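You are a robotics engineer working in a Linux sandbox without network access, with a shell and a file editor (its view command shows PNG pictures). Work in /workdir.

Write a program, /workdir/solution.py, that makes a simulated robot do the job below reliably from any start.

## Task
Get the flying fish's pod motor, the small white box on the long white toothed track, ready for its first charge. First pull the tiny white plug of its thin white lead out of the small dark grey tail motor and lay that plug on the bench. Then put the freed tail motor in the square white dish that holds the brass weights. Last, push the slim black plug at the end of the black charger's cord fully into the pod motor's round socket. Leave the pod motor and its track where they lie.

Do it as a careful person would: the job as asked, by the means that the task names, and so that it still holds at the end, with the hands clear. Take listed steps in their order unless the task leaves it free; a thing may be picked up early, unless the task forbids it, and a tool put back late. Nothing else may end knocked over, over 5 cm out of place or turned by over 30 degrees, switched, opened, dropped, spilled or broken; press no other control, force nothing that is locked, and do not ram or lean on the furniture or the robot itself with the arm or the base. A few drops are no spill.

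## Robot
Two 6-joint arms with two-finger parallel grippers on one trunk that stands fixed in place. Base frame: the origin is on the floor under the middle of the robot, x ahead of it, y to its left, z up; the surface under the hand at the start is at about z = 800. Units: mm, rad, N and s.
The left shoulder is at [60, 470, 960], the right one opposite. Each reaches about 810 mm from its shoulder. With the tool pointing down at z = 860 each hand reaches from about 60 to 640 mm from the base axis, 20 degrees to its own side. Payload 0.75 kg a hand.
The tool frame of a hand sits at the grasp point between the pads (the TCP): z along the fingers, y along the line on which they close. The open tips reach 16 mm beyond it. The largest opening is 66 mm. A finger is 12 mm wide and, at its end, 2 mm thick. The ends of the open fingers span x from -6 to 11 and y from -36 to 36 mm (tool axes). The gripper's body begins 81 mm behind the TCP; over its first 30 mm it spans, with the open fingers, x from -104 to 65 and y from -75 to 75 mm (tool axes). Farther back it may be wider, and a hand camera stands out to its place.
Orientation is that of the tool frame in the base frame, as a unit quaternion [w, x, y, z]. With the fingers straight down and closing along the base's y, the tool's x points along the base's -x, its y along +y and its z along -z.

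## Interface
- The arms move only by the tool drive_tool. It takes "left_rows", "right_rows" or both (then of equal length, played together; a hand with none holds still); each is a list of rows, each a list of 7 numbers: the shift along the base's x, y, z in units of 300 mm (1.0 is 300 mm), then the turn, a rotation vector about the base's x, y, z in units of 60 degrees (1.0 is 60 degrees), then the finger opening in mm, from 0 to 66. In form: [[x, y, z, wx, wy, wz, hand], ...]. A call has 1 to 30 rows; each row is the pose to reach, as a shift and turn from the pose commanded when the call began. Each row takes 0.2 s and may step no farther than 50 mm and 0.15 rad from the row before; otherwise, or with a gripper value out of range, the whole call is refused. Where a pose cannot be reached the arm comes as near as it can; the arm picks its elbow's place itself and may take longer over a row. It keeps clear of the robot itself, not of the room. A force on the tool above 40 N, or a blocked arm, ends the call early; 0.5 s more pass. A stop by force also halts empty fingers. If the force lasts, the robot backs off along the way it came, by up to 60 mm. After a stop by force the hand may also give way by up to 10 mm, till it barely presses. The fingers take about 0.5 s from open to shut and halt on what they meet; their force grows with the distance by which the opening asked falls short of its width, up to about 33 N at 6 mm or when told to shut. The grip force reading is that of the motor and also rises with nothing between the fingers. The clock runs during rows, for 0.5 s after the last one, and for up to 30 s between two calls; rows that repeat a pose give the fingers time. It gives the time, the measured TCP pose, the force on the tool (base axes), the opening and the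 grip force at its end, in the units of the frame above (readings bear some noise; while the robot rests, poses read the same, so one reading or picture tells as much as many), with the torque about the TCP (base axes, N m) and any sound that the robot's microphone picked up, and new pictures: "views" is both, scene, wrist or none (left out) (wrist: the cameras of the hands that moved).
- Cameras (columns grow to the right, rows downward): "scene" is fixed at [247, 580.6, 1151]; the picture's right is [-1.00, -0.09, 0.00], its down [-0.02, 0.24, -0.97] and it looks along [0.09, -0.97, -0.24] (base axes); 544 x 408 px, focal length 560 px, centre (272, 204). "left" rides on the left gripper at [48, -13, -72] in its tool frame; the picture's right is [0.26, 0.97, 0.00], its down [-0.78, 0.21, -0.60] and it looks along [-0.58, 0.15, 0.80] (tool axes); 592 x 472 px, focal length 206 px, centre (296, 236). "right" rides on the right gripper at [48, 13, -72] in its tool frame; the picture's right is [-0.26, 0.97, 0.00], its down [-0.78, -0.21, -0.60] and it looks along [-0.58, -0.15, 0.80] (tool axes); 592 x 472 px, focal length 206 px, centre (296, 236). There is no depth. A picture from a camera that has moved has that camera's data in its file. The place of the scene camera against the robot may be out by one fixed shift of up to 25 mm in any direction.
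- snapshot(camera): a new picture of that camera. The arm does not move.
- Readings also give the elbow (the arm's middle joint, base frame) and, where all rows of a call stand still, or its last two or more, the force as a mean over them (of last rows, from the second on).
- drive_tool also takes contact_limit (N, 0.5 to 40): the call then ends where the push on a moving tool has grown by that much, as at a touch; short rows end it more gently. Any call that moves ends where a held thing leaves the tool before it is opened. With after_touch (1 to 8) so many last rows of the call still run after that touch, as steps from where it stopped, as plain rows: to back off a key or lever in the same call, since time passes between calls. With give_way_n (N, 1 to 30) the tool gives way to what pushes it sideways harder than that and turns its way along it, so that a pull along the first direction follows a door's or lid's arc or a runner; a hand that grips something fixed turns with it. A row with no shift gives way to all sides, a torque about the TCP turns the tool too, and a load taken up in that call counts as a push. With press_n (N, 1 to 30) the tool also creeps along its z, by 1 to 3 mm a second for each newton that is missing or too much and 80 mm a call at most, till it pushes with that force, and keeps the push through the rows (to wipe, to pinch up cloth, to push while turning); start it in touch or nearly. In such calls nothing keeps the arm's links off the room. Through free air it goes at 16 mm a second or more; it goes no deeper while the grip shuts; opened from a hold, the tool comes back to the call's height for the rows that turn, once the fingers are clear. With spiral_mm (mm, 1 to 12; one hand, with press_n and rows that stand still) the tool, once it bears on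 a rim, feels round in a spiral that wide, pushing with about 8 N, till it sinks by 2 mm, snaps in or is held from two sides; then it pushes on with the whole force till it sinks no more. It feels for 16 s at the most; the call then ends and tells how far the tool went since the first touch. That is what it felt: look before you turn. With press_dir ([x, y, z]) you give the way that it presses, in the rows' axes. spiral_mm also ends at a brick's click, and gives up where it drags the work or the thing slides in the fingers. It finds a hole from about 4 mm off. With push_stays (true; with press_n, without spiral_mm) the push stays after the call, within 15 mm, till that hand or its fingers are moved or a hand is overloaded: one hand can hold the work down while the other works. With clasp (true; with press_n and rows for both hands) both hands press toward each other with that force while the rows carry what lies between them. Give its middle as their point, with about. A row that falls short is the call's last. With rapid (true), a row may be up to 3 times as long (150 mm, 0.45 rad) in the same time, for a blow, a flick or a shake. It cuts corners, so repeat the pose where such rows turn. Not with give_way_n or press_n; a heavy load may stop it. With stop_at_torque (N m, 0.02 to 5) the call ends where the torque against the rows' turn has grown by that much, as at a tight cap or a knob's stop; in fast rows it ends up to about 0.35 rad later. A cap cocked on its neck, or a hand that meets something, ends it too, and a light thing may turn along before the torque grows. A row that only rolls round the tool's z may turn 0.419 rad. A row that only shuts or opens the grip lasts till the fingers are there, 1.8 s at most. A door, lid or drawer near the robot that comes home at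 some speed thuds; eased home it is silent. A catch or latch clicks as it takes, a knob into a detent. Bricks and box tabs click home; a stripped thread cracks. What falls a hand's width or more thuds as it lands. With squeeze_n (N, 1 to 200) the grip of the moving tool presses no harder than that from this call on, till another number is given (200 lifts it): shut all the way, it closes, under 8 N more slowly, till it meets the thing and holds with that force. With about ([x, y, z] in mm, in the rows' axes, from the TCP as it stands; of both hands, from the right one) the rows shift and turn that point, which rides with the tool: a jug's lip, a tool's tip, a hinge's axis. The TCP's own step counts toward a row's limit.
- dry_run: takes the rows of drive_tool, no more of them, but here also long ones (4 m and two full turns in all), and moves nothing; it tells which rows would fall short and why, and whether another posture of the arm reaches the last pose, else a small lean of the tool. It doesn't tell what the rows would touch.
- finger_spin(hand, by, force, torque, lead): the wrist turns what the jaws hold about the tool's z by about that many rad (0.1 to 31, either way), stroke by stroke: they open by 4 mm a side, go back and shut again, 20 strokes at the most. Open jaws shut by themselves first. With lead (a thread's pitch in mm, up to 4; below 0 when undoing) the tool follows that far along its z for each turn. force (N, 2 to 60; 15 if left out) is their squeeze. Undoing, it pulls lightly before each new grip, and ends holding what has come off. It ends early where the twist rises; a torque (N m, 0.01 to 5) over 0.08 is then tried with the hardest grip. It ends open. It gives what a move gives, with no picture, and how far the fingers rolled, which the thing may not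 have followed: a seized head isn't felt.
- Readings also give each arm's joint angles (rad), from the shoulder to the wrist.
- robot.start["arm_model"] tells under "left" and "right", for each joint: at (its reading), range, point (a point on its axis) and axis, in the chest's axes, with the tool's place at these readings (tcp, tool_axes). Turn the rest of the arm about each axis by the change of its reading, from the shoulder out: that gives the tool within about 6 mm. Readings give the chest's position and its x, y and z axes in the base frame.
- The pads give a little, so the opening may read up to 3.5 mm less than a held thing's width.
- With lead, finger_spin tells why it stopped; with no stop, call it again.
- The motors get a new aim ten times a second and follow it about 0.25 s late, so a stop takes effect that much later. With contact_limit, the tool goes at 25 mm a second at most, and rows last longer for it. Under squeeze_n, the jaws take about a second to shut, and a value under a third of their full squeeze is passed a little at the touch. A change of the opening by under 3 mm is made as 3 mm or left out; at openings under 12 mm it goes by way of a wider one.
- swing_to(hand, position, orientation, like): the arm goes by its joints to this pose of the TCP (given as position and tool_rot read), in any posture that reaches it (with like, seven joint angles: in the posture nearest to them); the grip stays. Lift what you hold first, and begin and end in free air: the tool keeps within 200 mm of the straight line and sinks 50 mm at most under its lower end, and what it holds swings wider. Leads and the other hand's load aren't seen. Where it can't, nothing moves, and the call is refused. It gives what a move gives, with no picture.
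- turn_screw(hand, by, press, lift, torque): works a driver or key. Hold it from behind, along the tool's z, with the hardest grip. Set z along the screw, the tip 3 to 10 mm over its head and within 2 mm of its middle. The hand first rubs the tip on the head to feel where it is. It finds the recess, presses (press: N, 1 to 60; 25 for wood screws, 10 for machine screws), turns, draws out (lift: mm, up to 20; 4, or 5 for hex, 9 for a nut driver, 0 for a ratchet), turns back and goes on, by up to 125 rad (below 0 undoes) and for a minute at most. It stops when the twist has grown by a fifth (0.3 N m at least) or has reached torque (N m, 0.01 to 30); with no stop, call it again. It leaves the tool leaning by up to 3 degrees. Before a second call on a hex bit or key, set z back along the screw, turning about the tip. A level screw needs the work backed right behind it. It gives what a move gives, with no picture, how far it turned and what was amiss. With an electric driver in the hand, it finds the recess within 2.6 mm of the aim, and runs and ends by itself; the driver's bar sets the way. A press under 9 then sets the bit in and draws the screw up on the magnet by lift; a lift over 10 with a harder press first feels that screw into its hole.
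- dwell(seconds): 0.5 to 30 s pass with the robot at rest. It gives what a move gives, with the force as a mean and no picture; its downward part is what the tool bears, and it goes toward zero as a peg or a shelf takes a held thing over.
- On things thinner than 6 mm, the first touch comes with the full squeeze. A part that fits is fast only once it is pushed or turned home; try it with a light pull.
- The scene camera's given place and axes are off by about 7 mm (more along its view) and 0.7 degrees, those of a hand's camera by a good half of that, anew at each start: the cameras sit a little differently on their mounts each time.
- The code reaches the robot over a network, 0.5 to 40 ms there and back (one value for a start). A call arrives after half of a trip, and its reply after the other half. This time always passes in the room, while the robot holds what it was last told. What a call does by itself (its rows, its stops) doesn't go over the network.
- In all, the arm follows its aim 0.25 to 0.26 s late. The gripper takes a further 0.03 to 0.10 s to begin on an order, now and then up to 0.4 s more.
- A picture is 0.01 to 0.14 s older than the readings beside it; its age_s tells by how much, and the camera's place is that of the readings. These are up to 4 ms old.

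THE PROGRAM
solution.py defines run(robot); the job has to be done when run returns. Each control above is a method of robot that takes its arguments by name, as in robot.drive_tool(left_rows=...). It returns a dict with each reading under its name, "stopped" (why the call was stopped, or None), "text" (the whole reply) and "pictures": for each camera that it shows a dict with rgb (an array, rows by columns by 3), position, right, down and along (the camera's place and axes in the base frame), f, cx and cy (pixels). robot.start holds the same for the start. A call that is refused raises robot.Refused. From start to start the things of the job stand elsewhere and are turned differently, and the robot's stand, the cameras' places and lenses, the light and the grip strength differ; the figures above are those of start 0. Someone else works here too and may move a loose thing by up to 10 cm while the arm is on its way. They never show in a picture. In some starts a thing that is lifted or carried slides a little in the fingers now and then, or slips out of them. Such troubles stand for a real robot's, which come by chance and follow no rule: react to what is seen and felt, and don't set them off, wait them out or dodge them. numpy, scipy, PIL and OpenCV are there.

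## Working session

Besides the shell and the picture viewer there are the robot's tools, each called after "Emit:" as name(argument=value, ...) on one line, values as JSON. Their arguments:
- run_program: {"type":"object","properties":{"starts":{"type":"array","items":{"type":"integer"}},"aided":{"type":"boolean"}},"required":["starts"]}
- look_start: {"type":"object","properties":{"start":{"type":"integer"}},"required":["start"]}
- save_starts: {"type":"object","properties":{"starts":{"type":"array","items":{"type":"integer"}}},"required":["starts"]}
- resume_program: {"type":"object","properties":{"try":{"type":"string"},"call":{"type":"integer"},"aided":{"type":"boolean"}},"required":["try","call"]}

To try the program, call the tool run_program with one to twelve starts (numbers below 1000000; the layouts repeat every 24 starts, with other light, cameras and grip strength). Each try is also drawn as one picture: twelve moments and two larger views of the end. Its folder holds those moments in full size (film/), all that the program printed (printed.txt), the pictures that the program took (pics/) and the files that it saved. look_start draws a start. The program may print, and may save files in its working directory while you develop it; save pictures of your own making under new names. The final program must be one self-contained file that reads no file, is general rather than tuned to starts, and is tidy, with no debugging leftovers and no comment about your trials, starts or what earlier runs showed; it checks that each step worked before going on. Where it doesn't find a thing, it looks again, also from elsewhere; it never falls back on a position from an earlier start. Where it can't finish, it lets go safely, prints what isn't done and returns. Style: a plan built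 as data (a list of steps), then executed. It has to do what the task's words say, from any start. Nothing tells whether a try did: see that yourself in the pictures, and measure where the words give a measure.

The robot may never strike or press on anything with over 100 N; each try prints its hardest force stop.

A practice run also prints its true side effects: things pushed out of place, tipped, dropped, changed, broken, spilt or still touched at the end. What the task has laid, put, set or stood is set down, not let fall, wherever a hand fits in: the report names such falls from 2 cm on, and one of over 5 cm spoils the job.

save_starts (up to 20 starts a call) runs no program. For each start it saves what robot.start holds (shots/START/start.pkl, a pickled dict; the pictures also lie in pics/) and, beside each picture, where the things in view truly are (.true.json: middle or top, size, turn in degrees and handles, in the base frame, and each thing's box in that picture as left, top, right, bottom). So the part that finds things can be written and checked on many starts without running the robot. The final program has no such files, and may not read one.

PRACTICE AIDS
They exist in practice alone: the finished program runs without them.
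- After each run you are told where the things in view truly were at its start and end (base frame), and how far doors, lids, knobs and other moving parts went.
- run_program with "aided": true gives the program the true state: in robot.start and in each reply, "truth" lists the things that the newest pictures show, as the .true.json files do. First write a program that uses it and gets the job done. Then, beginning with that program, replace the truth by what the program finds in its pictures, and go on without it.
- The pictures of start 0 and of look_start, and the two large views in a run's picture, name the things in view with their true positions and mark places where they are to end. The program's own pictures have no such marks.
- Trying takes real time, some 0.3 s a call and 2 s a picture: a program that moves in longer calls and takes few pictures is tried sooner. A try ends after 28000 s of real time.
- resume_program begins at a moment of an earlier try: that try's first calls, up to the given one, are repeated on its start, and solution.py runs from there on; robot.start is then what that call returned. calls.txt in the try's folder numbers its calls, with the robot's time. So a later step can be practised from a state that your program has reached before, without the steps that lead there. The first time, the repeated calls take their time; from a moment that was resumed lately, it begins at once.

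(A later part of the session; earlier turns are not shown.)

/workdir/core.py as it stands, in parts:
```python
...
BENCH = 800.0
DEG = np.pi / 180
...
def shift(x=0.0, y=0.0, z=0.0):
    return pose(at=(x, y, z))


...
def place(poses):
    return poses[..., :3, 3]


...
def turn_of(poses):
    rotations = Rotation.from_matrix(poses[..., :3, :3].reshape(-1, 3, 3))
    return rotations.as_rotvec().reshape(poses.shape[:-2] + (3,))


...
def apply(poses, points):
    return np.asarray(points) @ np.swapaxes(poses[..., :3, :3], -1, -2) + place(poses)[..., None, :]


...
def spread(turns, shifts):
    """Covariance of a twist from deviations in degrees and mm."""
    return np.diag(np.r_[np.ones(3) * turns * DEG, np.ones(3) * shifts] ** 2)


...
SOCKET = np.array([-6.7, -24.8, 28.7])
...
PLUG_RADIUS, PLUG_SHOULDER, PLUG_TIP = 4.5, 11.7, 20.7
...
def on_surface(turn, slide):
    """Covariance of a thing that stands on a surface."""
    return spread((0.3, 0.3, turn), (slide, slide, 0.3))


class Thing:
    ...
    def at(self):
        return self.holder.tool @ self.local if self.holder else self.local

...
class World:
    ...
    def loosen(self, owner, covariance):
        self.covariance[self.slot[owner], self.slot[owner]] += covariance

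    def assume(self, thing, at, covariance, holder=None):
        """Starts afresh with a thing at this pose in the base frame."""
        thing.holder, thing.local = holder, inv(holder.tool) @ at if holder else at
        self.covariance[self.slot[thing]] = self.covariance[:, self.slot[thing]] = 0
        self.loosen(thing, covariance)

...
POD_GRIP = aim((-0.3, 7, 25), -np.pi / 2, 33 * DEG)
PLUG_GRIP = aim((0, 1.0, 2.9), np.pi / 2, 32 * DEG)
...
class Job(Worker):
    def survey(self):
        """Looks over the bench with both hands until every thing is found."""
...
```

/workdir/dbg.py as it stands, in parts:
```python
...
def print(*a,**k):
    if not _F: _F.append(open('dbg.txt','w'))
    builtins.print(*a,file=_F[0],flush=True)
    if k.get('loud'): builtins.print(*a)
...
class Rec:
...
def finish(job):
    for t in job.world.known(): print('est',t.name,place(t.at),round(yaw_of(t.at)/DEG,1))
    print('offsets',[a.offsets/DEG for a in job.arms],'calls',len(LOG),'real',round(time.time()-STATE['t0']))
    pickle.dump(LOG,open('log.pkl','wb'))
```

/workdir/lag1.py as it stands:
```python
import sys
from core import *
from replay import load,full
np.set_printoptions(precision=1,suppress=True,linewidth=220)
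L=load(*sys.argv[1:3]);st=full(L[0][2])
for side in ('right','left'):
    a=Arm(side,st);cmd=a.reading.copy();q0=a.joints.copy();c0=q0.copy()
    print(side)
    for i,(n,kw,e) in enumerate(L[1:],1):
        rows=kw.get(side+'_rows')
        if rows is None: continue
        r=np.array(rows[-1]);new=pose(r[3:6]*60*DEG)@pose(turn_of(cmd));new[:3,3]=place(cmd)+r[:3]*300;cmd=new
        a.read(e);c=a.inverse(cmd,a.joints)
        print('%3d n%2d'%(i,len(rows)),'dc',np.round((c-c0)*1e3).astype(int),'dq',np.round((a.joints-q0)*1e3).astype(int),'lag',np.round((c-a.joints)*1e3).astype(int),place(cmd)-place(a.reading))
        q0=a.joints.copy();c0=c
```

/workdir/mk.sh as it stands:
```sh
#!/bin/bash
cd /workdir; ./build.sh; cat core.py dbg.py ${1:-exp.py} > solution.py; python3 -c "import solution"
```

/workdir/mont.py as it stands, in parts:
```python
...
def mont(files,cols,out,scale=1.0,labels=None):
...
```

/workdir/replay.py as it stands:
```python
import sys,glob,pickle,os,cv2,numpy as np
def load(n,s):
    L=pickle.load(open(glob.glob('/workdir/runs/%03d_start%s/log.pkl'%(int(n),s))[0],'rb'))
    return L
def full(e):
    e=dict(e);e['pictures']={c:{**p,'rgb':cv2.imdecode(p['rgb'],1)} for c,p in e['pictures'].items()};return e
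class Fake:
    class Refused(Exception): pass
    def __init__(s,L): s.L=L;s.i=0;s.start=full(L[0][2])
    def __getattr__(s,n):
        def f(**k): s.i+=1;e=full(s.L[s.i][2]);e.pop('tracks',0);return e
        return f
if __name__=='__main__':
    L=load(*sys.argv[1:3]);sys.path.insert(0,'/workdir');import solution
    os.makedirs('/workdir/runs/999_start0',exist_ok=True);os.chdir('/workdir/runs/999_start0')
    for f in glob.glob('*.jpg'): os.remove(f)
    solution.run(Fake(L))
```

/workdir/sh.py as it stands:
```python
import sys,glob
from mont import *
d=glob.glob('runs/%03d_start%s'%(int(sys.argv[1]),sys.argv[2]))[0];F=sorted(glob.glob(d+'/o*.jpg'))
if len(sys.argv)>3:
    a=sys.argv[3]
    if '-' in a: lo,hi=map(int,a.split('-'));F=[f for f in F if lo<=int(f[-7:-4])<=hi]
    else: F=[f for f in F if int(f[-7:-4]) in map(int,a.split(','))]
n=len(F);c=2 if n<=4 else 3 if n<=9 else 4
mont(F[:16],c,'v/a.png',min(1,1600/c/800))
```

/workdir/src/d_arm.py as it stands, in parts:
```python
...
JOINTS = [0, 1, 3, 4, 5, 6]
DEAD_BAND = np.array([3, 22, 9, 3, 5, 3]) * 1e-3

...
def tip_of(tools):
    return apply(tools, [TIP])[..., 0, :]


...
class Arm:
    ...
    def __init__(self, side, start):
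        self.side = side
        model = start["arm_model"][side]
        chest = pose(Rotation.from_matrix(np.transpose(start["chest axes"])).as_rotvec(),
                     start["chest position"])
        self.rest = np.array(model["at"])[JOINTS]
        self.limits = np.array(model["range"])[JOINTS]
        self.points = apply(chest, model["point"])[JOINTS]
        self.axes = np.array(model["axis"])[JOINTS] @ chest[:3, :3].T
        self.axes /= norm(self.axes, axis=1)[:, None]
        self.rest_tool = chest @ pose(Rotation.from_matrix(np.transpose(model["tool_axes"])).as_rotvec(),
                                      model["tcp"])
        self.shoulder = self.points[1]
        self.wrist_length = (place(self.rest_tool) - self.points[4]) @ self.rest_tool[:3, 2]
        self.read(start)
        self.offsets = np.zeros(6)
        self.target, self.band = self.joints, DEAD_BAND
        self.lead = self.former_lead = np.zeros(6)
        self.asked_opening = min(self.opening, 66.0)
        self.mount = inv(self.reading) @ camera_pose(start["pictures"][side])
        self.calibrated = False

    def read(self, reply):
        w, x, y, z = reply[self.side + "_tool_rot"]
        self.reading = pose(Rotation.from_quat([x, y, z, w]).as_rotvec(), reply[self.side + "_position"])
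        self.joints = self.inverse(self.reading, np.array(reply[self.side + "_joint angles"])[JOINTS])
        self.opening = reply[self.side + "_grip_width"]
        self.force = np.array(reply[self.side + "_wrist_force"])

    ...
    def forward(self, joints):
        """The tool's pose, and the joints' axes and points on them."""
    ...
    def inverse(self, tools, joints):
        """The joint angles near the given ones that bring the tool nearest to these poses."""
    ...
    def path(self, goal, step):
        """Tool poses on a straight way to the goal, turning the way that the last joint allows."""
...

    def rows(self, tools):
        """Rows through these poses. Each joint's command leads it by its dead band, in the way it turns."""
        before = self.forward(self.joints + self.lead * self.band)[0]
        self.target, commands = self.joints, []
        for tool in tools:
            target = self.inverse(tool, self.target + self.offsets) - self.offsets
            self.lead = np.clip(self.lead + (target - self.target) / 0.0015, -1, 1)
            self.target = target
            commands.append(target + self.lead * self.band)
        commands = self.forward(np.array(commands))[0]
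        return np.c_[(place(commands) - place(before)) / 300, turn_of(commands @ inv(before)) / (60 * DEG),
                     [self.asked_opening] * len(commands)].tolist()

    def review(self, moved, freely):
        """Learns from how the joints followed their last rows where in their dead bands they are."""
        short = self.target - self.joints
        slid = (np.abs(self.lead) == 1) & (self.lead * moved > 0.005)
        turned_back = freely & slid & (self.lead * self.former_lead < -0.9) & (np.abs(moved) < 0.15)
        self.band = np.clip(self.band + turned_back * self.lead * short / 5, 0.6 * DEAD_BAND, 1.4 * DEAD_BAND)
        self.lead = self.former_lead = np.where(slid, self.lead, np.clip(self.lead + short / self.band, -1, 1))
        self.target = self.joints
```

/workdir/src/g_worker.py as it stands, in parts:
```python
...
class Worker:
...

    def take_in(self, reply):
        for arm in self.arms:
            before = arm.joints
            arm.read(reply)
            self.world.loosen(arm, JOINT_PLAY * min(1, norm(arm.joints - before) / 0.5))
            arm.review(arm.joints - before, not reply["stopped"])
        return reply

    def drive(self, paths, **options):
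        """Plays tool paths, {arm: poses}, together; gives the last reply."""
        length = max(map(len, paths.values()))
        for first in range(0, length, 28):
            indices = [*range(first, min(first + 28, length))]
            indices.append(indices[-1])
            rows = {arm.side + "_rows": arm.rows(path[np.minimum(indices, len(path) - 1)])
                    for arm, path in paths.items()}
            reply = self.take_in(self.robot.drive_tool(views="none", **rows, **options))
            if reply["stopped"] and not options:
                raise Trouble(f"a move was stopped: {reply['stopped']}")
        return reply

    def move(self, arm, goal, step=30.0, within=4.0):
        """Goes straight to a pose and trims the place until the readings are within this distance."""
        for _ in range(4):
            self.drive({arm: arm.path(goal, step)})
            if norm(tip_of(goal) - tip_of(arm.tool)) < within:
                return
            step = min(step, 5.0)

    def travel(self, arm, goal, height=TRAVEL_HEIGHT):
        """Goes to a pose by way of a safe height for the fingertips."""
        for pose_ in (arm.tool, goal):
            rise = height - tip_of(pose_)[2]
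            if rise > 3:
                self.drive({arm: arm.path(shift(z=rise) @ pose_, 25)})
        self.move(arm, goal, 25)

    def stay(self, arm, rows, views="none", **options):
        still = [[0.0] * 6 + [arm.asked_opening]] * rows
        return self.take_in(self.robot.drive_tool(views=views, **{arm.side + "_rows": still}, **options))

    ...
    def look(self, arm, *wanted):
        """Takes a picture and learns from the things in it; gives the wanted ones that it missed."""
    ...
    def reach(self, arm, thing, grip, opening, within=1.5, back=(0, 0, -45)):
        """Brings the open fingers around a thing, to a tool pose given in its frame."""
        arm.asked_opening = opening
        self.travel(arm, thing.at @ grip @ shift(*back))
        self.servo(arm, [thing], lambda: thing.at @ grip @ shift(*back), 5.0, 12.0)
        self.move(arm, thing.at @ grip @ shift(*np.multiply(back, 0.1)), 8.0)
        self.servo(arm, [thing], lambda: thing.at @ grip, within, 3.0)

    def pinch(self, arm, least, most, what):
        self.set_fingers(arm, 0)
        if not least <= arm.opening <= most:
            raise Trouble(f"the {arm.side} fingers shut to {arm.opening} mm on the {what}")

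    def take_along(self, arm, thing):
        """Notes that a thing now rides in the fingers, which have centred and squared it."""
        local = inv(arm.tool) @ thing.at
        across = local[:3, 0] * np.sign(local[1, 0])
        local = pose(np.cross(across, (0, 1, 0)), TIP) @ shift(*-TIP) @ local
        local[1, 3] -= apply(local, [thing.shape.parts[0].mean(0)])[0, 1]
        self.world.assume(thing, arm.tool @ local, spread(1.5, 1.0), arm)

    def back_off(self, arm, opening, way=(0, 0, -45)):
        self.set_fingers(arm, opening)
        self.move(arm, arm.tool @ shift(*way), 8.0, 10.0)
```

```bash
cd /workdir; cut -c1-170 runs/009_start0/dbg.txt | grep -v '^left\|^right\|^chest'; python3 sh.py 9 0 14-64
```

```text
  1 mv l n6 t3 [443.7  72.2 977. ] err [-1.3  2.2 -8. ] [ 0.6  0.7 -0.2] F [ 1. -3.  6.] w 66.1
  1 mv r n9 t3 [ 463.8 -170.3  973.8] err [ -1.2  -0.3 -11.2] [-0.2  0.6 -0. ] F [-12. -10.  -3.] w 66.1
  2 look l
    search pod motor ('q0.36 s1.00 m1', array([481.9, 248.2, 784.8]), -176)
    search dish ('q0.81 s0.82 m1', array([455.1, -13.1, 799.5]), 98)
    search tail motor ('q0.63 s1.00 m1', array([ 500.9, -120.2,  800.6]), 2)
    search charger plug ('q0.50 s1.00 m0', array([552.9, 253.6, 799.9]), -33)
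  3 look r | dish d302 q0.95 s0.62 e3.6/2.6 m2 | tail d279 q0.69 s1.00 e4.8/2.1 m3
    search pod motor ('q0.30 s1.00 m0', array([478.2, -67.2, 800. ]), 112)
    search charger plug ('q0.53 s1.00 m0', array([438. , -66.2, 800. ]), -85)
  4 mv l n4 t17 [322.5  48.8 987.7] err [-2.5 -1.2  2.7] [-0.2 -0.5 -0.2] F [ 12. -21.   5.] w 66.1
  4 mv r n5 t17 [ 337.5 -229.4  993.9] err [2.5 0.6 8.9] [ 0.8 -0.9  0.2] F [10. 10.  3.] w 66.1
  5 look l | dish d330 q0.79 s0.82 e1.2/0.3 m0
    search pod motor ('q0.89 s1.00 m1', array([345.4, -23.4, 801. ]), -1)
    search charger plug ('q0.57 s1.00 m0', array([ 484.1, -156. ,  800. ]), -2)
  6 look r | pod  d343 q0.85 s0.77 e2.9/0.3 m1 | dish d384 q0.79 s0.75 e1.6/0.5 m3
    search charger plug ('q0.74 s1.00 m0', array([ 360.6, -261. ,  799.9]), -1)
  7 mv r n28 t29 [ 356.1 -285.   900.6] err [-4.2 -1.2  5.6] [-2.1  0.2 -0.7] F [14.  5. -2.] w 30.0
  8 mv r n3 t31 [ 360.4 -282.4  849.8] err [0.1 1.4 6.7] [ 0.5 -1.  -0.3] F [2. 2. 6.] w 30.0
  9 mv r n2 t32 [ 361.  -285.3  843.7] err [ 0.7 -1.4  0.6] [ 0.3 -0.   0.7] F [-11.  -1.   3.] w 30.0
 10 look r | char d154 q0.73 s1.00 e5.4/0.6 m1
 11 mv r n6 t35 [ 356.1 -267.1  806.7] err [-3.5 -3.4 -2.1] [-0.3  0.9 -0.2] F [-5. -4.  5.] w 30.0
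 12 mv r n2 t36 [ 360.7 -262.1  808.4] err [ 1.1  1.6 -0.3] [ 0.1 -0.4 -0.2] F [-1. -1. -3.] w 30.0
 13 look r | char d115 q0.70 s1.00 e1.6/0.2 m1
 14 mv r n1 t38 [ 361.  -260.7  805.6] err [ 0.5 -0.   0.7] [ 0.1 -0.3  0.4] F [-5. -2.  5.] w 30.0
 15 look r | char d112 q0.72 s1.00 e0.4/0.0 m0
 16 mv r n3 t40 [ 361.3 -260.2  802.7] err [0.4 0.4 3.8] [ 0.3 -0.4  0.3] F [ 0. -4. 16.] w 30.5
 17 look r | char d110 q0.74 s1.00 e0.3/0.0 m0
 18 fingers r 0 -> 7.8 32.6 [ 357.  -260.2  802.7] F [-11.  -7.  20.]
 19 look r | char d109 q0.70 s0.37 e0.6/0.7 m0
 20 mv r n2 t44 [ 358.5 -260.9  832.1] err [ 1.4 -0.7 -2.9] [-0.5 -0.5 -0.1] F [ -2.   0. -10.] w 7.8
 21 mv r n6 t46 [ 334.9 -121.1  831.2] err [-1.2 -1.4 -3.8] [-0.7  0.3  0.1] F [-8. -9.  3.] w 7.8
 22 mv r n1 t47 [ 334.5 -120.6  822.4] err [-1.5 -0.9 -4.4] [-0.4  0.6 -0.3] F [3. 2. 4.] w 7.8
 23 mv r n1 t48 [ 335.9 -119.3  829.4] err [-0.2  0.4  2.6] [ 0.1 -0.3  0.1] F [ 1.  3. -8.] w 7.8
 24 look r | pod  d172 q0.87 s0.64 e1.9/1.0 m1 | char d109 q0.57 s0.37 e0.1/0.3 m0
 25 mv l n27 t55 [344.    9.2 895.9] err [0.2 3.7 0.9] [ 2.2 -0.2  1.1] F [ 14. -14.  -2.] w 58.0
 26 mv l n2 t56 [340.8   6.9 863.5] err [-3.   1.3  0.5] [-0.1  0.   0. ] F [ 3. -4.  6.] w 58.0
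 27 look l | pod  d165 q0.94 s1.00 e1.5/1.0 m1 | dish d193 q0.61 s0.63 e0.5/0.5 m1
 28 mv l n6 t59 [344.  -18.1 828.2] err [-0.8 -1.9 -0.8] [-0.2  0.1  0.1] F [-11.  13.   3.] w 58.0
 29 look l | pod  d126 q0.91 s1.00 e0.4/0.3 m0
 30 mv l n1 t61 [344.1 -18.3 825.2] err [-0.8  0.5  0. ] [-0.2 -0.1 -0.1] F [-7.  9.  4.] w 58.0
 31 look l | pod  d123 q0.91 s1.00 e0.3/0.1 m0
 32 fingers l 0 -> 29.7 32.7 [344.9 -19.5 824.4] F [-12.  12.   3.]
 33 look l | pod  d122 q0.91 s0.87 e2.7/3.3 m9 | char none
 34 mv r n9 t67 [334.8 -87.3 824.2] err [ 0.9 -0.1 -2.4] [-0.5 -0.4  0.2] F [-6. -9.  4.] w 7.8
 35 mv r n1 t68 [334.3 -87.3 827.7] err [ 0.5 -0.   1.1] [ 0.1 -0.1  0.3] F [ 8. 10. -7.] w 7.8
 36 mv r n1 t69 [334.1 -89.4 825.3] err [ 0.3 -2.1 -1.4] [ 0.1 -0.  -0.6] F [ 8.  6. -1.] w 7.8
 37 mv r n1 t70 [332.4 -88.7 823.1] err [-1.4 -1.4 -3.5] [-0.1  0.4 -0.4] F [-8. -8.  4.] w 7.8
 38 look r | pod  d148 q0.83 s0.62 e1.3/0.5 m1 | char d109 q0.69 s0.37 e0.1/0.4 m0
 39 look l | pod  d123 q0.91 s0.81 e1.0/0.2 m2 | char d131 q0.50 s0.60 e0.7/0.8 m1
rel [ -1.3 -15.3  -4.3] [0.9 0.6 0.6]
 40 mv r n3 t73 [336.4 -78.1 826.1] err [-0.2 -0.2 -1. ] [-0.1 -0.1  0.3] F [ -8. -10.   4.] w 7.8
 41 mv r n1 t74 [337.1 -77.7 826.6] err [ 0.5  0.2 -0.5] [-0.5 -0.1 -0.4] F [-1. -3. -7.] w 7.8
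 42 look r | pod  d146 q0.80 s0.69 e0.2/0.3 m0 | char d110 q0.65 s0.37 e0.1/0.1 m0
 43 look l | pod  d122 q0.91 s0.76 e0.6/0.1 m1 | char d121 q0.47 s0.60 e0.5/0.2 m0
rel [ 1.  -5.4  0.1] [-0.1 -0.1 -0.6]
 44 mv r n1 t77 [338.  -74.7 828.9] err [0.7 1.3 1.9] [ 0.4 -0.1  0.4] F [-9. -8.  3.] w 7.8
 45 mv r n1 t78 [336.3 -75.7 827.3] err [-1.   0.4  0.2] [0.1 0.1 0.4] F [3. 2. 5.] w 7.8
 46 mv r n1 t78 [336.5 -76.7 826.1] err [-0.7 -0.7 -1. ] [-0.4  0.1 -0.1] F [ 1. -0.  3.] w 7.8
 47 mv r n1 t80 [336.9 -76.1 826.7] err [-0.4 -0.1 -0.4] [-0.1 -0.1  0. ] F [-7. -6.  1.] w 7.8
 48 look r | pod  d145 q0.83 s0.68 e0.8/0.2 m0 | char d109 q0.65 s0.36 e0.2/0.1 m0
 49 look l | pod  d122 q0.91 s0.78 e0.4/0.1 m1 | char d120 q0.47 s0.59 e0.3/0.6 m1
rel [-0.5 -3.7  0.1] [ 0.5 -0.1 -0.2]
 50 mv r n1 t82 [339.1 -72.8 827.1] err [1.3 1.3 0. ] [ 0.5 -0.2 -0.4] F [ -8. -10.   2.] w 7.8
 51 mv r n1 t83 [337.4 -73.4 827.5] err [-0.5  0.7  0.4] [-0.2  0.3  0.2] F [-5. -4. -7.] w 7.8
 52 mv r n1 t84 [338.1 -73.4 829. ] err [0.2 0.8 1.9] [ 0.3 -0.5  0.5] F [10. 11. -6.] w 7.8
 53 mv r n2 t85 [337.6 -75.9 823.7] err [-0.3 -1.7 -3.4] [-0.3  0.  -0.2] F [-2. -4.  3.] w 7.8
 54 look r | pod  d141 q0.79 s0.68 e0.3/0.2 m0 | char d110 q0.66 s0.34 e0.2/0.1 m0
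 55 look l | pod  d122 q0.90 s0.77 e0.3/0.1 m0 | char d124 q0.47 s0.57 e0.3/0.2 m0
rel [-0.4 -4.2 -4.3] [-0.2 -0.1 -0.2]
   ! 56 stopped in row 5 (right hand): it sank and bears again, or is held from two sides; the commanded pose is now the measured one ['the right tool went since the firs
 6.72, 5.22]
the right tool went since the first touch: [-9.7, 28.7, 3.1]
stopped in row 5 (right hand): it sank and bears again, or is held from two sides; the commanded pose is now the measured one
went [-8.9 33.1 -1.5] [ 9.7  7.3 -0.1] [ 0.6 -0.1  3.5] [-0.9  2.8  1.5]
 57 look r | pod  d129 q0.72 s0.63 e12.4/1.1 m9 | char d110 q0.65 s0.34 e0.7/0.2 m0
 58 look l | pod  d123 q0.89 s0.88 e3.1/0.5 m2 | char d118 q0.63 s0.46 e1.0/0.8 m1
rel [-19.6  19.3  -6.5] [-3.2  1.3 -3.3]
 59 fingers r 24 -> 23.5 0.0 [326.5 -42.8 822.2] F [1. 2. 1.]
 60 mv r n6 t103 [324.6 -64.6 852. ] err [ 0.2 -0.7 -9.9] [-0.5  0.8 -0.2] F [ 8. 11. -7.] w 23.8
 61 fingers l 58 -> 58.2 0.0 [359.3 -12.3 824.4] F [-0.  0. -1.]
 62 mv l n6 t106 [360.2   9.1 869.4] err [ 0.8 -3.2  7.3] [-0.6 -0.3 -0.2] F [ 11. -14.  -6.] w 58.2
 63 look r | pod  d166 q0.84 s0.88 e3.1/0.6 m6 | char d140 q0.18 s1.00 e6.3/0.6 m3 X
 64 look l | pod  d171 q0.94 s1.00 e2.5/0.6 m4 | char d167 q0.20 s1.00 e1.3/1.6 m0 X | dish d192 q0.67 s0.61 e2.8/0.5 m3
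rel [-21.6  19.8  -6.8] [-3.1  1.1 -3.5]
est pod motor [359.7 -21.8 800.4] -3.2
est dish [455.6 -20.6 799.6] 93.7
est tail motor [ 485.8 -132.4  800.2] -1.4
est charger plug [328.6 -45.9 818.9] -6.7
offsets [array([ 1.3, -0. ,  0.4, -1.6, -1.4, -2.9]), array([-1.5,  0.1, -0. ,  3.8,  2.3, -0. ])] calls 65 real 96
```

View /workdir/v/a.png

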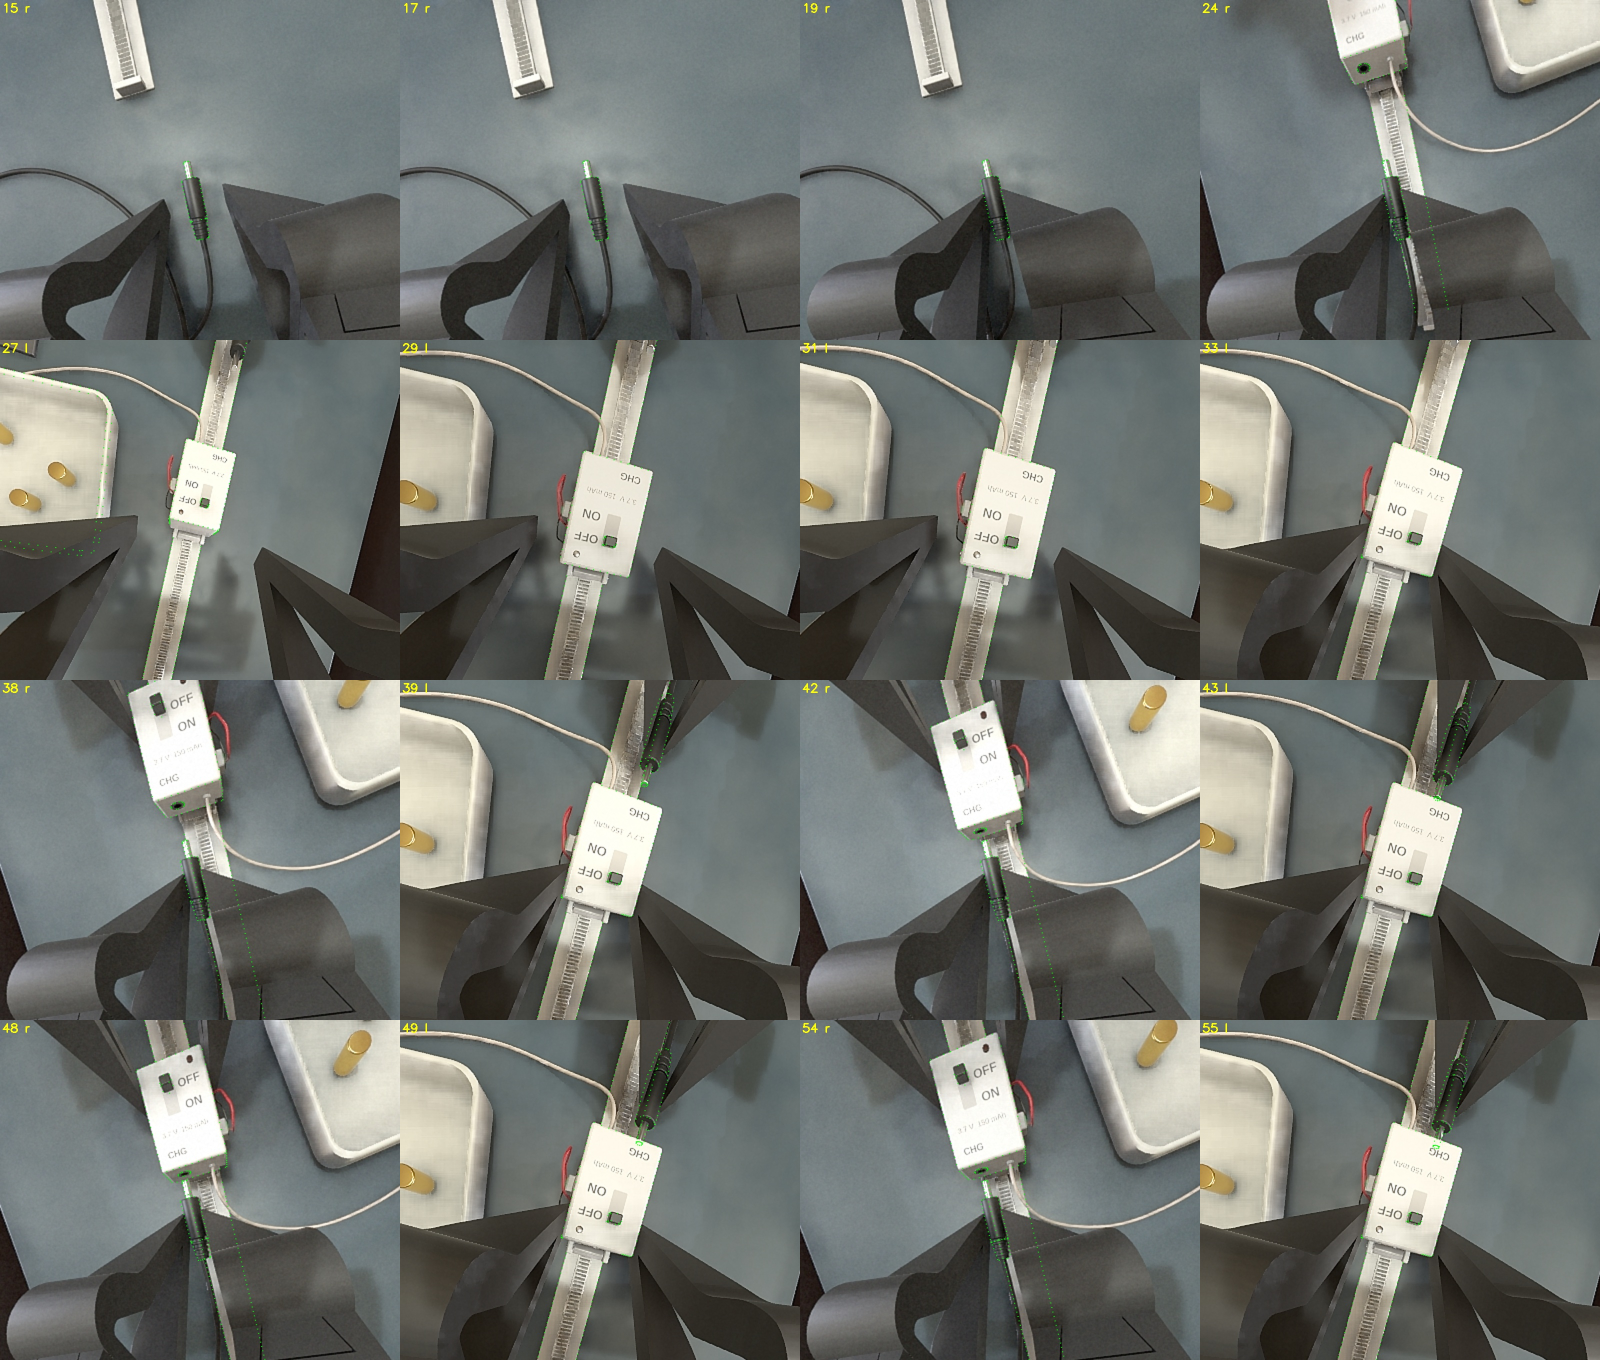

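```bash
cd /workdir; python3 lag1.py 9 0 | grep -v 'dc \[0 0 0 0 0 0\]' | cut -c1-130; python3 - <<'E'
from replay import *
L=load(9,0);print(L[56][2]['text']);print(L[56][2].keys())
E
```

```text
right
  1 n10 dc [  64  536 -200 -174 -533   97] dq [  61  522 -168 -168 -548   97] lag [  4  14 -31  -6  15   0] [3.3 3.5 3.4]
  4 n 6 dc [ 144 -499  594  -96 -157  144] dq [ 139 -470  572  -94 -148  138] lag [  7 -19  -1  -7   3   8] [-1.7  0.2  7.9]
  7 n29 dc [-589  105  311  906 -250  518] dq [-568   97  307  864 -247  567] lag [-14 -10   0  35   1 -39] [3.3 0.5 5.8]
  8 n 4 dc [ -22  169   63  180 -131 -262] dq [ -19  136   66  186 -140 -258] lag [-17  22  -2  29   9 -43] [ 1.  -1.8 -4.9]
  9 n 3 dc [ -2  24 -26 -15  13   3] dq [-11  27 -14 -10  16 -15] lag [ -8  19 -15  24   7 -25] [ 4.9  1.5 -1.3]
 11 n 7 dc [  66  110   21  119 -122  -92] dq [  59  112   13  102 -110  -73] lag [ -2  19  -8  40  -1 -45] [ 3.   3.3 -3. ]
 12 n 3 dc [  7 -16 -14  11  -7 -11] dq [ 12   0  -6  22 -17 -16] lag [ -7   4 -16  29   9 -40] [7.1 3.2 4.1]
 14 n 2 dc [ 0 23  3 -3  2 -2] dq [-1  6 -1 -2  3 -8] lag [ -5  21 -13  24   9 -30] [ 2.8  2.1 -3. ]
 16 n 4 dc [  0  19  10  23 -11 -29] dq [ -1   8   2  19  -6 -29] lag [ -5  31  -4  30   3 -34] [-0.9  0.7 -8.2]
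 20 n 3 dc [   0 -138  -20 -112   71  142] dq [   3  -90  -13 -105   49  132] lag [ -6 -16 -17  21  14 -24] [ 7.6  3.8 11.3]
 21 n 7 dc [ 407  147 -181   12 -185  385] dq [ 406  113 -184  -15 -169  413] lag [ -5  19 -14  47  -3 -52] [ 4.2  4.6 -2. ]
 22 n 2 dc [ -5  20  21  58 -15 -59] dq [  0  22   7  48 -17 -44] lag [ -9  17   1  57   0 -67] [ 1.3  0.4 -4.7]
 23 n 2 dc [ -3 -51 -10   2   5  -9] dq [  1 -17   0  -3   0  -5] lag [-13 -18 -10  62   5 -70] [ 7.6  5.1 13.7]
 34 n10 dc [ 91  79 -60 -28 -76 164] dq [ 86  51 -59 -39 -72 172] lag [ -8  11  -9  74  -1 -78] [4.  4.5 1. ]
 35 n 2 dc [ -7 -43  18  19  10 -16] dq [ -5  -7   2  16  10 -15] lag [-10 -25   7  77  -2 -80] [ 3.7  2.7 13. ]
 36 n 2 dc [ 5 20  2  1 -9 11] dq [  0   0  12  16 -14  -6] lag [ -5  -5  -2  62   3 -63] [1.9 3.9 5.7]
 37 n 2 dc [  3  23 -15 -17   9  13] dq [ 2  6 -3  0  6  2] lag [ -5  12 -14  45   7 -52] [2.8 4.7 0.6]
 40 n 4 dc [ 26   4 -36 -93 -15 119] dq [ 25   5 -35 -88  -5 108] lag [ -5  10 -15  45  -1 -48] [4.4 4.9 1.5]
 41 n 2 dc [ -1 -28  -1   2   3   5] dq [  4  -1  -5 -28  -2  40] lag [-10 -18 -11  75   4 -83] [ 6.   6.7 14.6]
 44 n 2 dc [  1  32  -8   7   8 -16] dq [ -1   2  -7  19   8 -29] lag [ -8  13 -11  66   2 -72] [ 3.2  4.3 -0.1]
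 45 n 2 dc [  5   0  16 -13  -9  21] dq [ 1  1  4 -3  1  5] lag [ -4  12   1  56  -8 -56] [ 0.9  1.4 -3.5]
 46 n 2 dc [ 1 -3  0 -7 -6 10] dq [  3   0   1 -21  -6  26] lag [ -7   9   1  70  -8 -72] [ 1.8  2.2 -1.3]
 47 n 2 dc [ -6  -2  -5  17   3 -22] dq [ -1   0   0  10  -1 -12] lag [-12   8  -5  78  -4 -81] [4.4 2.8 1.1]
 50 n 2 dc [  9  11 -25 -40  14  43] dq [  3   8 -14 -14   0  19] lag [ -6  11 -16  51  11 -58] [2.3 4.8 1.2]
 51 n 2 dc [ -1 -27  -2 -20  11  15] dq [  0   0  -9 -30  23  25] lag [ -7 -16  -9  62  -1 -69] [ 5.   6.3 12.9]
 52 n 2 dc [ -1 -18  23  20 -20 -24] dq [  0  -6   9  19 -13 -29] lag [ -8 -28   5  62  -8 -64] [ 4.1  3.4 14.7]
 53 n 3 dc [  1  46  -4 -14   4  23] dq [ 0  8  5 -8 -6 18] lag [ -7  10  -4  56   3 -59] [ 1.1  1.9 -1.7]
 60 n 7 dc [ -35 -130   46 -101   88   87] dq [ -33 -102   45  -37   76   27] lag [ -96  -77  118  186  -27 -283] [ 10.3 -35.2   7
left
  1 n10 dc [-219   73  152 -203 -382 -215] dq [-219   53  164 -196 -385 -216] lag [ -1  20 -12  -7   2   0] [ 2.8 -0.6 -6.9]
  4 n 6 dc [ 209 -257  340   -8  -66  293] dq [ 211 -221  331  -13  -65  292] lag [ -3 -16  -5  -2   3   0] [1.3 1.1 9.3]
 25 n28 dc [-232   30  361  789 -648  961] dq [-227   33  347  727 -630 1020] lag [ -8 -18   9  60 -15 -58] [ 0.6 -3.8 11.4]
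 26 n 3 dc [  -9   96   46  137  -86 -165] dq [  -6   47   61  135  -98 -159] lag [-10  30  -6  63  -3 -64] [ 1.8 -2.6 -9.5]
 28 n 7 dc [  32  123 -103   23  -33   -2] dq [ 29 125 -87  24 -36   0] lag [ -7  26 -21  60  -2 -64] [ 3.5 -6.4 -3.4]
 30 n 2 dc [ 0  8 -7 -5  3  8] dq [ 0  5  2  5 -5 -6] lag [ -7  29 -28  50   6 -50] [ 4.  -6.6 -3.6]
 62 n 7 dc [ -36 -154   73  -32   61   18] dq [ -33 -127   58  -29   65   15] lag [ 14  -8   1  51  -4 -41] [-7.7 -9.5  7.5]
clock: 97.4
left_position: [363.6, 3.1, 837.5]
left_tool_rot: [0.217, 0.699, -0.655, 0.188]
left_wrist_force: [-0.9, 2.8, 1.5]
left_mean force: [-0.96, 6.72, 5.22]
left_torque: [-0.3, 0.22, -0.18]
left_grip_width: 29.4
left_grip_force: 33.6
left_joint angles: [0.859, 0.614, 0.0, 1.545, 0.674, 0.646, 2.016]
left_elbow: [205.1, 302.1, 1170.8]
right_position: [326.0, -49.3, 833.2]
right_tool_rot: [-0.143, 0.707, 0.665, 0.195]
right_wrist_force: [0.6, -0.1, 3.5]
right_mean force: [-4.39, -17.55, 3.75]
right_torque: [0.13, -0.09, -0.08]
right_grip_width: 7.8
right_grip_force: 32.7
right_joint angles: [0.922, 0.45, 0.0, 1.829, 0.49, 0.466, 2.157]
right_elbow: [171.1, -323.0, 1203.8]
right joints allow a turn about the tool's z of: [0.873, -5.236]
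the right tool went since the first touch: [-9.7, 28.7, 3.1]
chest position: [-0.1, -0.1, 960.0]
chest axes: [[1.0, 0.0, 0.0003], [0.0, 1.0, 0.0001], [-0.0003, -0.0001, 1.0]]
stopped in row 5 (right hand): it sank and bears again, or is held from two sides; the commanded pose is now the measured one
dict_keys(['stopped', 'text', 'clock', 'left_position', 'left_tool_rot', 'left_wrist_force', 'left_mean force', 'left_torque', 'left_grip_width', 'left_grip_force', 'left_joint angles', 'left_elbow', 'right_position', 'right_tool_rot', 'right_wrist_force', 'right_mean force', 'right_torque', 'right_grip_width', 'right_grip_force', 'right_joint angles', 'right_elbow', "right joints allow a turn about the tool's z of", 'the right tool went since the first touch', 'chest position', 'chest axes', 'stopped in row 5 (right hand)', 'pictures'])
```

```bash
cd /workdir; cat > sub.py <<'E'
def sub(f,a,b):
    f='/workdir/src/'+f if '/' not in f else f
    s=open(f).read();assert a in s,(f,a);open(f,'w').write(s.replace(a,b,1))
def cut(f,a,b,new):
    f='/workdir/src/'+f if '/' not in f else f
    s=open(f).read();i=s.index(a);j=s.index(b,i) if b else len(s);open(f,'w').write(s[:i]+new+s[j:])
E
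python3 - <<'E'
from sub import *
f='d_arm.py'
sub(f,"DEAD_BAND = np.array([3, 22, 9, 3, 5, 3]) * 1e-3","DEAD_BAND = np.array([3, 18, 8, 3, 5, 3]) * 1e-3")
sub(f,"        self.target, self.band = self.joints, DEAD_BAND\n        self.lead = self.former_lead = np.zeros(6)\n","        self.command, self.way = self.joints, np.zeros(6)\n        self.band = np.array([-DEAD_BAND, DEAD_BAND])\n")
cut(f,"    def rows(self, tools):",None,'''    def rows(self, tools):
        """Rows through these poses. Each joint's command leads it by its dead band, the way it turns."""
        before = self.forward(self.command)[0]
        low, high = self.band.mean(0) + 0.9 * (self.band - self.band.mean(0))
        joints, lead, commands = self.joints, self.command - self.joints, []
        self.way = np.zeros(6)
        for tool in tools:
            step = self.inverse(tool, joints + self.offsets) - self.offsets - joints
            lead = np.clip(lead + 25 * step, np.minimum(low, lead), np.maximum(high, lead))
            self.way = np.where(np.abs(step) > 0.001, np.sign(step), self.way)
            joints = joints + step
            commands.append(joints + lead)
        self.command = commands[-1]
        commands = self.forward(np.array(commands))[0]
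        return np.c_[(place(commands) - place(before)) / 300, turn_of(commands @ inv(before)) / (60 * DEG),
                     [self.asked_opening] * len(commands)].tolist()

    def review(self, moved):
        """Learns the edges of the dead bands from how far the joints that slid trail their command."""
        lead = self.command - self.joints
        width = self.band[1] - self.band[0]
        for edge, way in enumerate((-1, 1)):
            slid = (self.way == way) & (way * moved > 0.004) | (way * (lead - self.band[edge]) > DEAD_BAND)
            seen = np.clip(way * (lead - self.band[1 - edge]), 1.4 * DEAD_BAND, 3 * DEAD_BAND)
            width = np.where(slid & (np.abs(moved) < 0.05), (width + 2 * seen) / 3, width)
            self.band[edge, slid], self.band[1 - edge, slid] = lead[slid], (lead - way * width)[slid]
        self.way = np.zeros(6)
''')
f='g_worker.py'
sub(f,'''            arm.review(arm.joints - before, not reply["stopped"])
''','''            if reply["stopped"] and arm in driven:
                arm.command, arm.band = arm.joints, arm.band - arm.band.mean(0)
            else:
                arm.review(arm.joints - before)
''')
sub(f,"def take_in(self, reply):","def take_in(self, reply, driven):")
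sub(f,"self.robot.drive_tool(views=\"none\", **rows, **options))","self.robot.drive_tool(views=\"none\", **rows, **options), paths)")
sub(f,"**{arm.side + \"_rows\": still}, **options))","**{arm.side + \"_rows\": still}, **options), [arm])")
sub(f,"        for _ in range(4):\n            self.drive({arm: arm.path(goal, step)})","        for _ in range(6):\n            self.drive({arm: arm.path(goal, step)})")
E
cat > exp.py <<'E'
def run(robot):
    job=Job(Rec(robot));s=job
    try:
        s.survey()
        left,right,pod,plug=s.left,s.right,s.pod,s.plug
        plug.least_quality=0.4;pod.least_quality=0.45
        s.reach(right,plug,shift(z=2)@PLUG_GRIP,30)
        s.move(right,shift(z=-3)@right.tool,2,10)
        s.pinch(right,5,11,'plug');s.take_along(right,plug)
        s.look(right,plug)
        front=lambda gap,up=0: pod.at@shift(*SOCKET)@shift(y=-gap-PLUG_TIP,z=up-PLUG_RADIUS)@inv(plug.local)
        def rel():
            s.look(right,plug,pod);s.look(left,pod,plug);r=apply(inv(pod.at)@plug.at,[[0,PLUG_TIP,PLUG_RADIUS]])[0]-SOCKET
            print('rel',r,turn_of(inv(pod.at)@plug.at)/DEG,right.band[:,1]*1e3,loud=True);return r
        s.travel(right,front(50,4),BENCH+35)
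        s.look(right,plug,pod)
        s.reach(left,pod,POD_GRIP,58)
        s.pinch(left,25,33,'pod');s.world.loosen(pod,on_surface(1.5,1.5))
        s.look(left,pod,plug)
        s.move(right,front(14,2),4,2);rel()
        s.move(right,front(6,1),2,1);rel()
        for k in range(4):
            s.move(right,front(3),1.5,0.8);r=rel()
            if norm(r[::2])<0.8: break
        s.drive({right:right.path(front(-3),1)});rel()
        s.drive({right:right.path(front(-6),1)});rel()
        way=(right.reading@inv(right.tool)@pod.at)[:3,1]
        t0=tip_of(right.tool),tip_of(left.tool)
        o=s.stay(right,12,press_n=14,press_dir=way.tolist());print(o['stopped'],o['text'][-200:],loud=True)
        print('went',tip_of(right.tool)-t0[0],tip_of(left.tool)-t0[1],right.force,left.force,loud=True)
        s.world.loosen(pod,on_surface(2,4));s.world.loosen(plug,on_surface(2,3))
        rel()
        s.world.assume(plug,plug.at,spread(3,2))
        s.back_off(right,24);s.back_off(left,58)
        rel()
    except Exception: print(traceback.format_exc()[-500:],loud=True)
    finish(job)
E
./mk.sh
```

```text
(no output)
```

Emit:
run_program(starts=[0])

```text
start 0: the program ran to its end; ended at 106 s after 68 calls; force stops 0; side effects: none; picture: runs/010_start0/film.png
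truly, at the start (base frame, mm): tail motor middle [490.0, -130.0, 813.0], turned 0.0 degrees; parts dish middle [459.0, -18.0, 811.0], turned 95.0 degrees; charger plug middle [370.0, -261.0, 805.0], turned 0.0 degrees; pod motor middle [354.0, -24.0, 823.0], turned 0.0 degrees; toothed track middle [350.0, -25.0, 802.0], slid to -0.0 (shut -130.0, open 140.0); brass ballast weight middle [439.0, -20.0, 811.0], turned 95.0 degrees; brass ballast weight middle [457.0, 2.0, 811.0], turned 95.0 degrees; brass ballast weight middle [481.0, -36.0, 811.0], turned 95.0 degrees; rocker arm middle [490.0, -130.0, 840.0], turned to 0.0 degrees (shut 0.0, open 35.0); battery lid catch middle [493.0, 177.0, 832.0], slid to 0.0 (shut 0.0, open 7.0); charger cord middle [346.0, -399.0, 803.0]; battery lid middle [496.0, 210.0, 829.0], turned to -0.0 degrees (shut 0.0, open 105.0); dive key middle [536.0, 177.0, 829.0], slid to -0.0 (shut 0.0, open 2.0); tail lead middle [524.0, -117.0, 804.0]; climb key middle [559.0, 177.0, 829.0], slid to -0.0 (shut 0.0, open 2.0); remote control middle [530.0, 210.0, 814.0], turned -90.0 degrees
truly, at the end (base frame, mm): tail lead plug middle [490.0, -169.0, 817.0], turned 0.0 degrees; tail motor middle [490.0, -130.0, 813.0], turned 0.0 degrees; parts dish middle [459.0, -18.0, 811.0], turned 95.0 degrees; charger plug middle [345.0, -62.0, 830.0], turned -4.0 degrees; pod motor middle [358.0, -25.0, 823.0], turned -3.0 degrees; pod power switch middle [352.0, -18.0, 843.0], slid to -0.0 (shut 0.0, open 6.0); toothed track middle [354.0, -26.0, 802.0], slid to 0.0 (shut -130.0, open 140.0); brass ballast weight middle [439.0, -20.0, 811.0], turned 95.0 degrees; brass ballast weight middle [457.0, 2.0, 811.0], turned 95.0 degrees; brass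 ballast weight middle [481.0, -36.0, 811.0], turned 95.0 degrees; rocker arm middle [490.0, -130.0, 840.0], turned to 0.0 degrees (shut 0.0, open 35.0); tail lead middle [524.0, -118.0, 804.0]; charger cord middle [344.0, -356.0, 805.0]
truly, parts that move: toothed track slides from -130 (shut) to 140 (open) mm: -0 at the start, -0 to -0 on the way, 0 at the end; rocker arm turns from 0 (shut) to 35 (open) degrees: 0 at the start, 0 to 0 on the way, 0 at the end; battery lid catch slides from 0 (shut) to 7 (open) mm: 0 at the start, 0 to 0 on the way, 0 at the end; battery lid turns from 0 (shut) to 105 (open) degrees: -0 at the start, -0 to -0 on the way, -0 at the end; dive key slides from 0 (shut) to 2 (open) mm: -0 at the start, -0 to -0 on the way, -0 at the end; climb key slides from 0 (shut) to 2 (open) mm: -0 at the start, -0 to -0 on the way, -0 at the end; tail right key slides from 0 (shut) to 2 (open) mm: -0 at the start, -0 to -0 on the way, -0 at the end; remote power switch slides from 0 (shut) to 8 (open) mm: 0 at the start, 0 to 0 on the way, 0 at the end
rel [ -0.5 -14.5   2.3] [-0.3  0.9  0.4] [-22.8  11.7]
rel [-0.7 -5.1  1.7] [ 0.  -0.2  0.5] [-23.2  10.5]
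rel [ 0.5 -2.3  1. ] [ 0.3  0.  -0.2] [-23.1  10.7]
rel [-1.  -2.9  0.1] [0.  0.1 0.1] [-23.1  10.7]
rel [ 0.6 -2.9  0. ] [-0.2 -0.3 -0. ] [-23.1  10.7]
rel [-0.   1.6 -0.3] [-0.2 -0.1 -0.2] [-23.1  10.9]
rel [-0.4  3.9 -0.4] [-0.4  0.  -0. ] [-23.  11.]
None , 1208.0]
right joints allow a turn about the tool's z of: [1.222, -4.887]
chest position: [-0.1, -0.1, 960.0]
chest axes: [[1.0, 0.0, 0.0002], [0.0, 1.0, 0.0001], [-0.0002, -0.0001, 1.0]]
heard: snap
went [ 4.   8.  -0.5] [ 3.5  2.6 -0.3] [-11.1 -24.7   8.8] [0.1 7.2 5.5]
rel [-5.5 10.4 -0.4] [-0.5 -0.3 -0.6] [-23.  11.]
rel [-0.2 10.   1.1] [-0.8 -0.6  0.3] [-53.2 -18.7]
```

```bash
cd /workdir; cut -c1-150 runs/010_start0/dbg.txt | grep -v '^left\|^right\|^chest' | tail -52; python3 - <<'E'
from mont import *
import glob
F=sorted(glob.glob('runs/010_start0/o*.jpg'))[-8:]
mont([cv2.imread(f)[60:460,240:640] for f in F],4,'v/a.png')
E
```

```text
 34 look l | pod  d123 q0.92 s0.83 e0.5/0.3 m1 | char d125 q0.62 s0.54 e0.6/0.3 m0
rel [ -0.5 -14.5   2.3] [-0.3  0.9  0.4] [-22.8  11.7]
 35 mv r n5 t67 [335.2 -75.8 827.1] err [ 0.1 -1.2 -1.7] [-0.5 -0.1 -0.3] F [ -7. -10.   2.] w 7.6
 36 mv r n2 t68 [334.4 -73.9 829. ] err [-0.7  0.6  0.2] [ 0.1 -0.2  0.5] F [-1.  3. -6.] w 7.6
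 37 look r | pod  d147 q0.85 s0.68 e0.5/0.3 m1 | char d110 q0.66 s0.29 e0.7/0.2 m1 X
 38 look l | pod  d123 q0.91 s0.77 e0.7/0.2 m1 | char d120 q0.60 s0.53 e0.4/0.3 m0
rel [-0.7 -5.1  1.7] [ 0.  -0.2  0.5] [-23.2  10.5]
 39 mv r n2 t72 [337.2 -72.  828.2] err [ 0.9 -0.6  0.4] [ 0.3 -0.1 -0.2] F [-7. -8.  4.] w 7.6
 40 mv r n1 t72 [336.1 -70.5 828.1] err [-0.2  0.9  0.3] [ 0.2  0.  -0.2] F [-5. -7.  2.] w 7.6
 41 mv r n1 t73 [336.7 -72.2 827.5] err [ 0.4 -0.8 -0.3] [-0.5 -0.1 -0.2] F [-8. -9.  2.] w 7.6
 42 mv r n1 t74 [333.5 -71.9 827.1] err [-2.9 -0.5 -0.7] [-0.1  0.4  0.3] F [-3. -2.  2.] w 7.6
 43 mv r n2 t75 [337.1 -72.5 827.4] err [ 0.7 -1.1 -0.4] [-0.1  0.2 -0.1] F [-7. -8.  3.] w 7.6
 44 mv r n1 t76 [337.3 -71.2 828.3] err [1.  0.2 0.5] [ 0.3  0.  -0.2] F [ 9.  7. -3.] w 7.6
 45 look r | pod  d146 q0.82 s0.66 e0.6/0.2 m0 | char d110 q0.65 s0.30 e0.6/0.2 m1
 46 look l | pod  d123 q0.91 s0.77 e0.4/0.1 m1 | char d119 q0.52 s0.56 e0.6/0.2 m1
rel [ 0.5 -2.3  1. ] [ 0.3  0.  -0.2] [-23.1  10.7]
 47 mv r n1 t79 [336.7 -71.5 827.7] err [-0.1  0.3  0.3] [ 0.  -0.   0.2] F [1. 0. 2.] w 7.6
 48 look r | pod  d145 q0.84 s0.66 e0.5/0.2 m1 | char d110 q0.65 s0.31 e0.3/0.1 m0
 49 look l | pod  d123 q0.91 s0.77 e0.2/0.0 m0 | char d120 q0.55 s0.54 e0.2/0.3 m0
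rel [-1.  -2.9  0.1] [0.  0.1 0.1] [-23.1  10.7]
 50 mv r n1 t82 [337.  -72.3 826.9] err [-0.1 -0.4 -0.4] [-0.3 -0.2  0.1] F [-8. -8.  3.] w 7.6
 51 look r | pod  d145 q0.83 s0.67 e0.4/0.2 m0 | char d109 q0.65 s0.31 e0.2/0.1 m0
 52 look l | pod  d123 q0.91 s0.77 e0.2/0.2 m0 | char d120 q0.50 s0.53 e0.5/0.0 m0
rel [ 0.6 -2.9  0. ] [-0.2 -0.3 -0. ] [-23.1  10.7]
 53 mv r n6 t86 [338.4 -67.2 826.9] err [ 0.5 -1.2 -0.4] [-0.1 -0.2 -0.2] F [-10. -12.   2.] w 7.6
 54 look r | pod  d143 q0.83 s0.60 e1.1/0.2 m2 | char d109 q0.56 s0.31 e0.2/0.1 m0
 55 look l | pod  d123 q0.91 s0.75 e0.4/0.1 m0 | char d118 q0.47 s0.52 e0.3/0.2 m0
rel [-0.   1.6 -0.3] [-0.2 -0.1 -0.2] [-23.1  10.9]
 56 mv r n5 t90 [339.6 -64.3 827.1] err [ 1.  -1.7 -0.2] [-0.3 -0.  -0. ] F [-10. -14.   4.] w 7.6
 57 look r | pod  d142 q0.81 s0.58 e1.6/0.3 m4 | char d109 q0.47 s0.31 e0.2/0.1 m0
 58 look l | pod  d124 q0.91 s0.74 e1.4/0.1 m4 | char d117 q0.37 s0.56 e0.4/0.2 m0 X
rel [-0.4  3.9 -0.4] [-0.4  0.  -0. ] [-23.  11.]
   ! 59 None ['heard: snap']
None , 1208.0]
heard: snap
went [ 4.   8.  -0.5] [ 3.5  2.6 -0.3] [-11.1 -24.7   8.8] [0.1 7.2 5.5]
 60 look r | pod  d139 q0.87 s0.55 e4.7/0.6 m2 | char d109 q0.43 s0.48 e5.6/0.1 m3
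 61 look l | pod  d123 q0.87 s0.76 e0.8/0.2 m0 | char d114 q0.18 s0.66 e1.1/0.3 m2 X
rel [-5.5 10.4 -0.4] [-0.5 -0.3 -0.6] [-23.  11.]
 62 fingers r 24 -> 23.8 0.2 [341.1 -52.1 826.4] F [-11. -17.   5.]
 63 mv r n6 t100 [332.3 -68.1 854.9] err [-6.6  8.5 -9.2] [0.1 1.  0.9] F [ 8. 11. -7.] w 23.8
 64 mv r n3 t101 [338.1 -76.2 864.3] err [-0.8  0.4  0.2] [ 0.3  0.4 -0. ] F [ 8. 12. -6.] w 23.8
 65 fingers l 58 -> 57.7 0.1 [348.6 -18.3 825.4] F [ 2. -0.  3.]
 66 mv l n6 t104 [347.5   3.9 862.6] err [-2.  -2.6 -0.4] [ 0.4  0.2 -0.2] F [ 12. -14.  -7.] w 57.7
 67 look r | pod  d182 q0.73 s0.93 e3.9/0.8 m7 | char d149 q0.58 s1.00 e4.2/1.1 m1 | dish d210 q0.71 s0.71 e2.6/0.6 m3
 68 look l | pod  d163 q0.91 s1.00 e4.4/0.8 m5 | char d155 q0.48 s1.00 e1.2/1.0 m1 | dish d189 q0.61 s0.61 e0.5/0.5 m1
rel [-0.2 10.   1.1] [-0.8 -0.6  0.3] [-53.2 -18.7]
est pod motor [348.8 -23.4 800.3] -4.4
est dish [453.4 -17.5 799.7] 94.0
est tail motor [ 482.9 -130.8  800. ] -1.1
est charger plug [339.3 -58.4 825.9] -4.1
offsets [array([ 1.3, -0.6,  1.4, -1.4, -2. , -3. ]), array([-1. , -0. ,  0.4,  4.4,  1.4, -0.3])] calls 69 real 96
```

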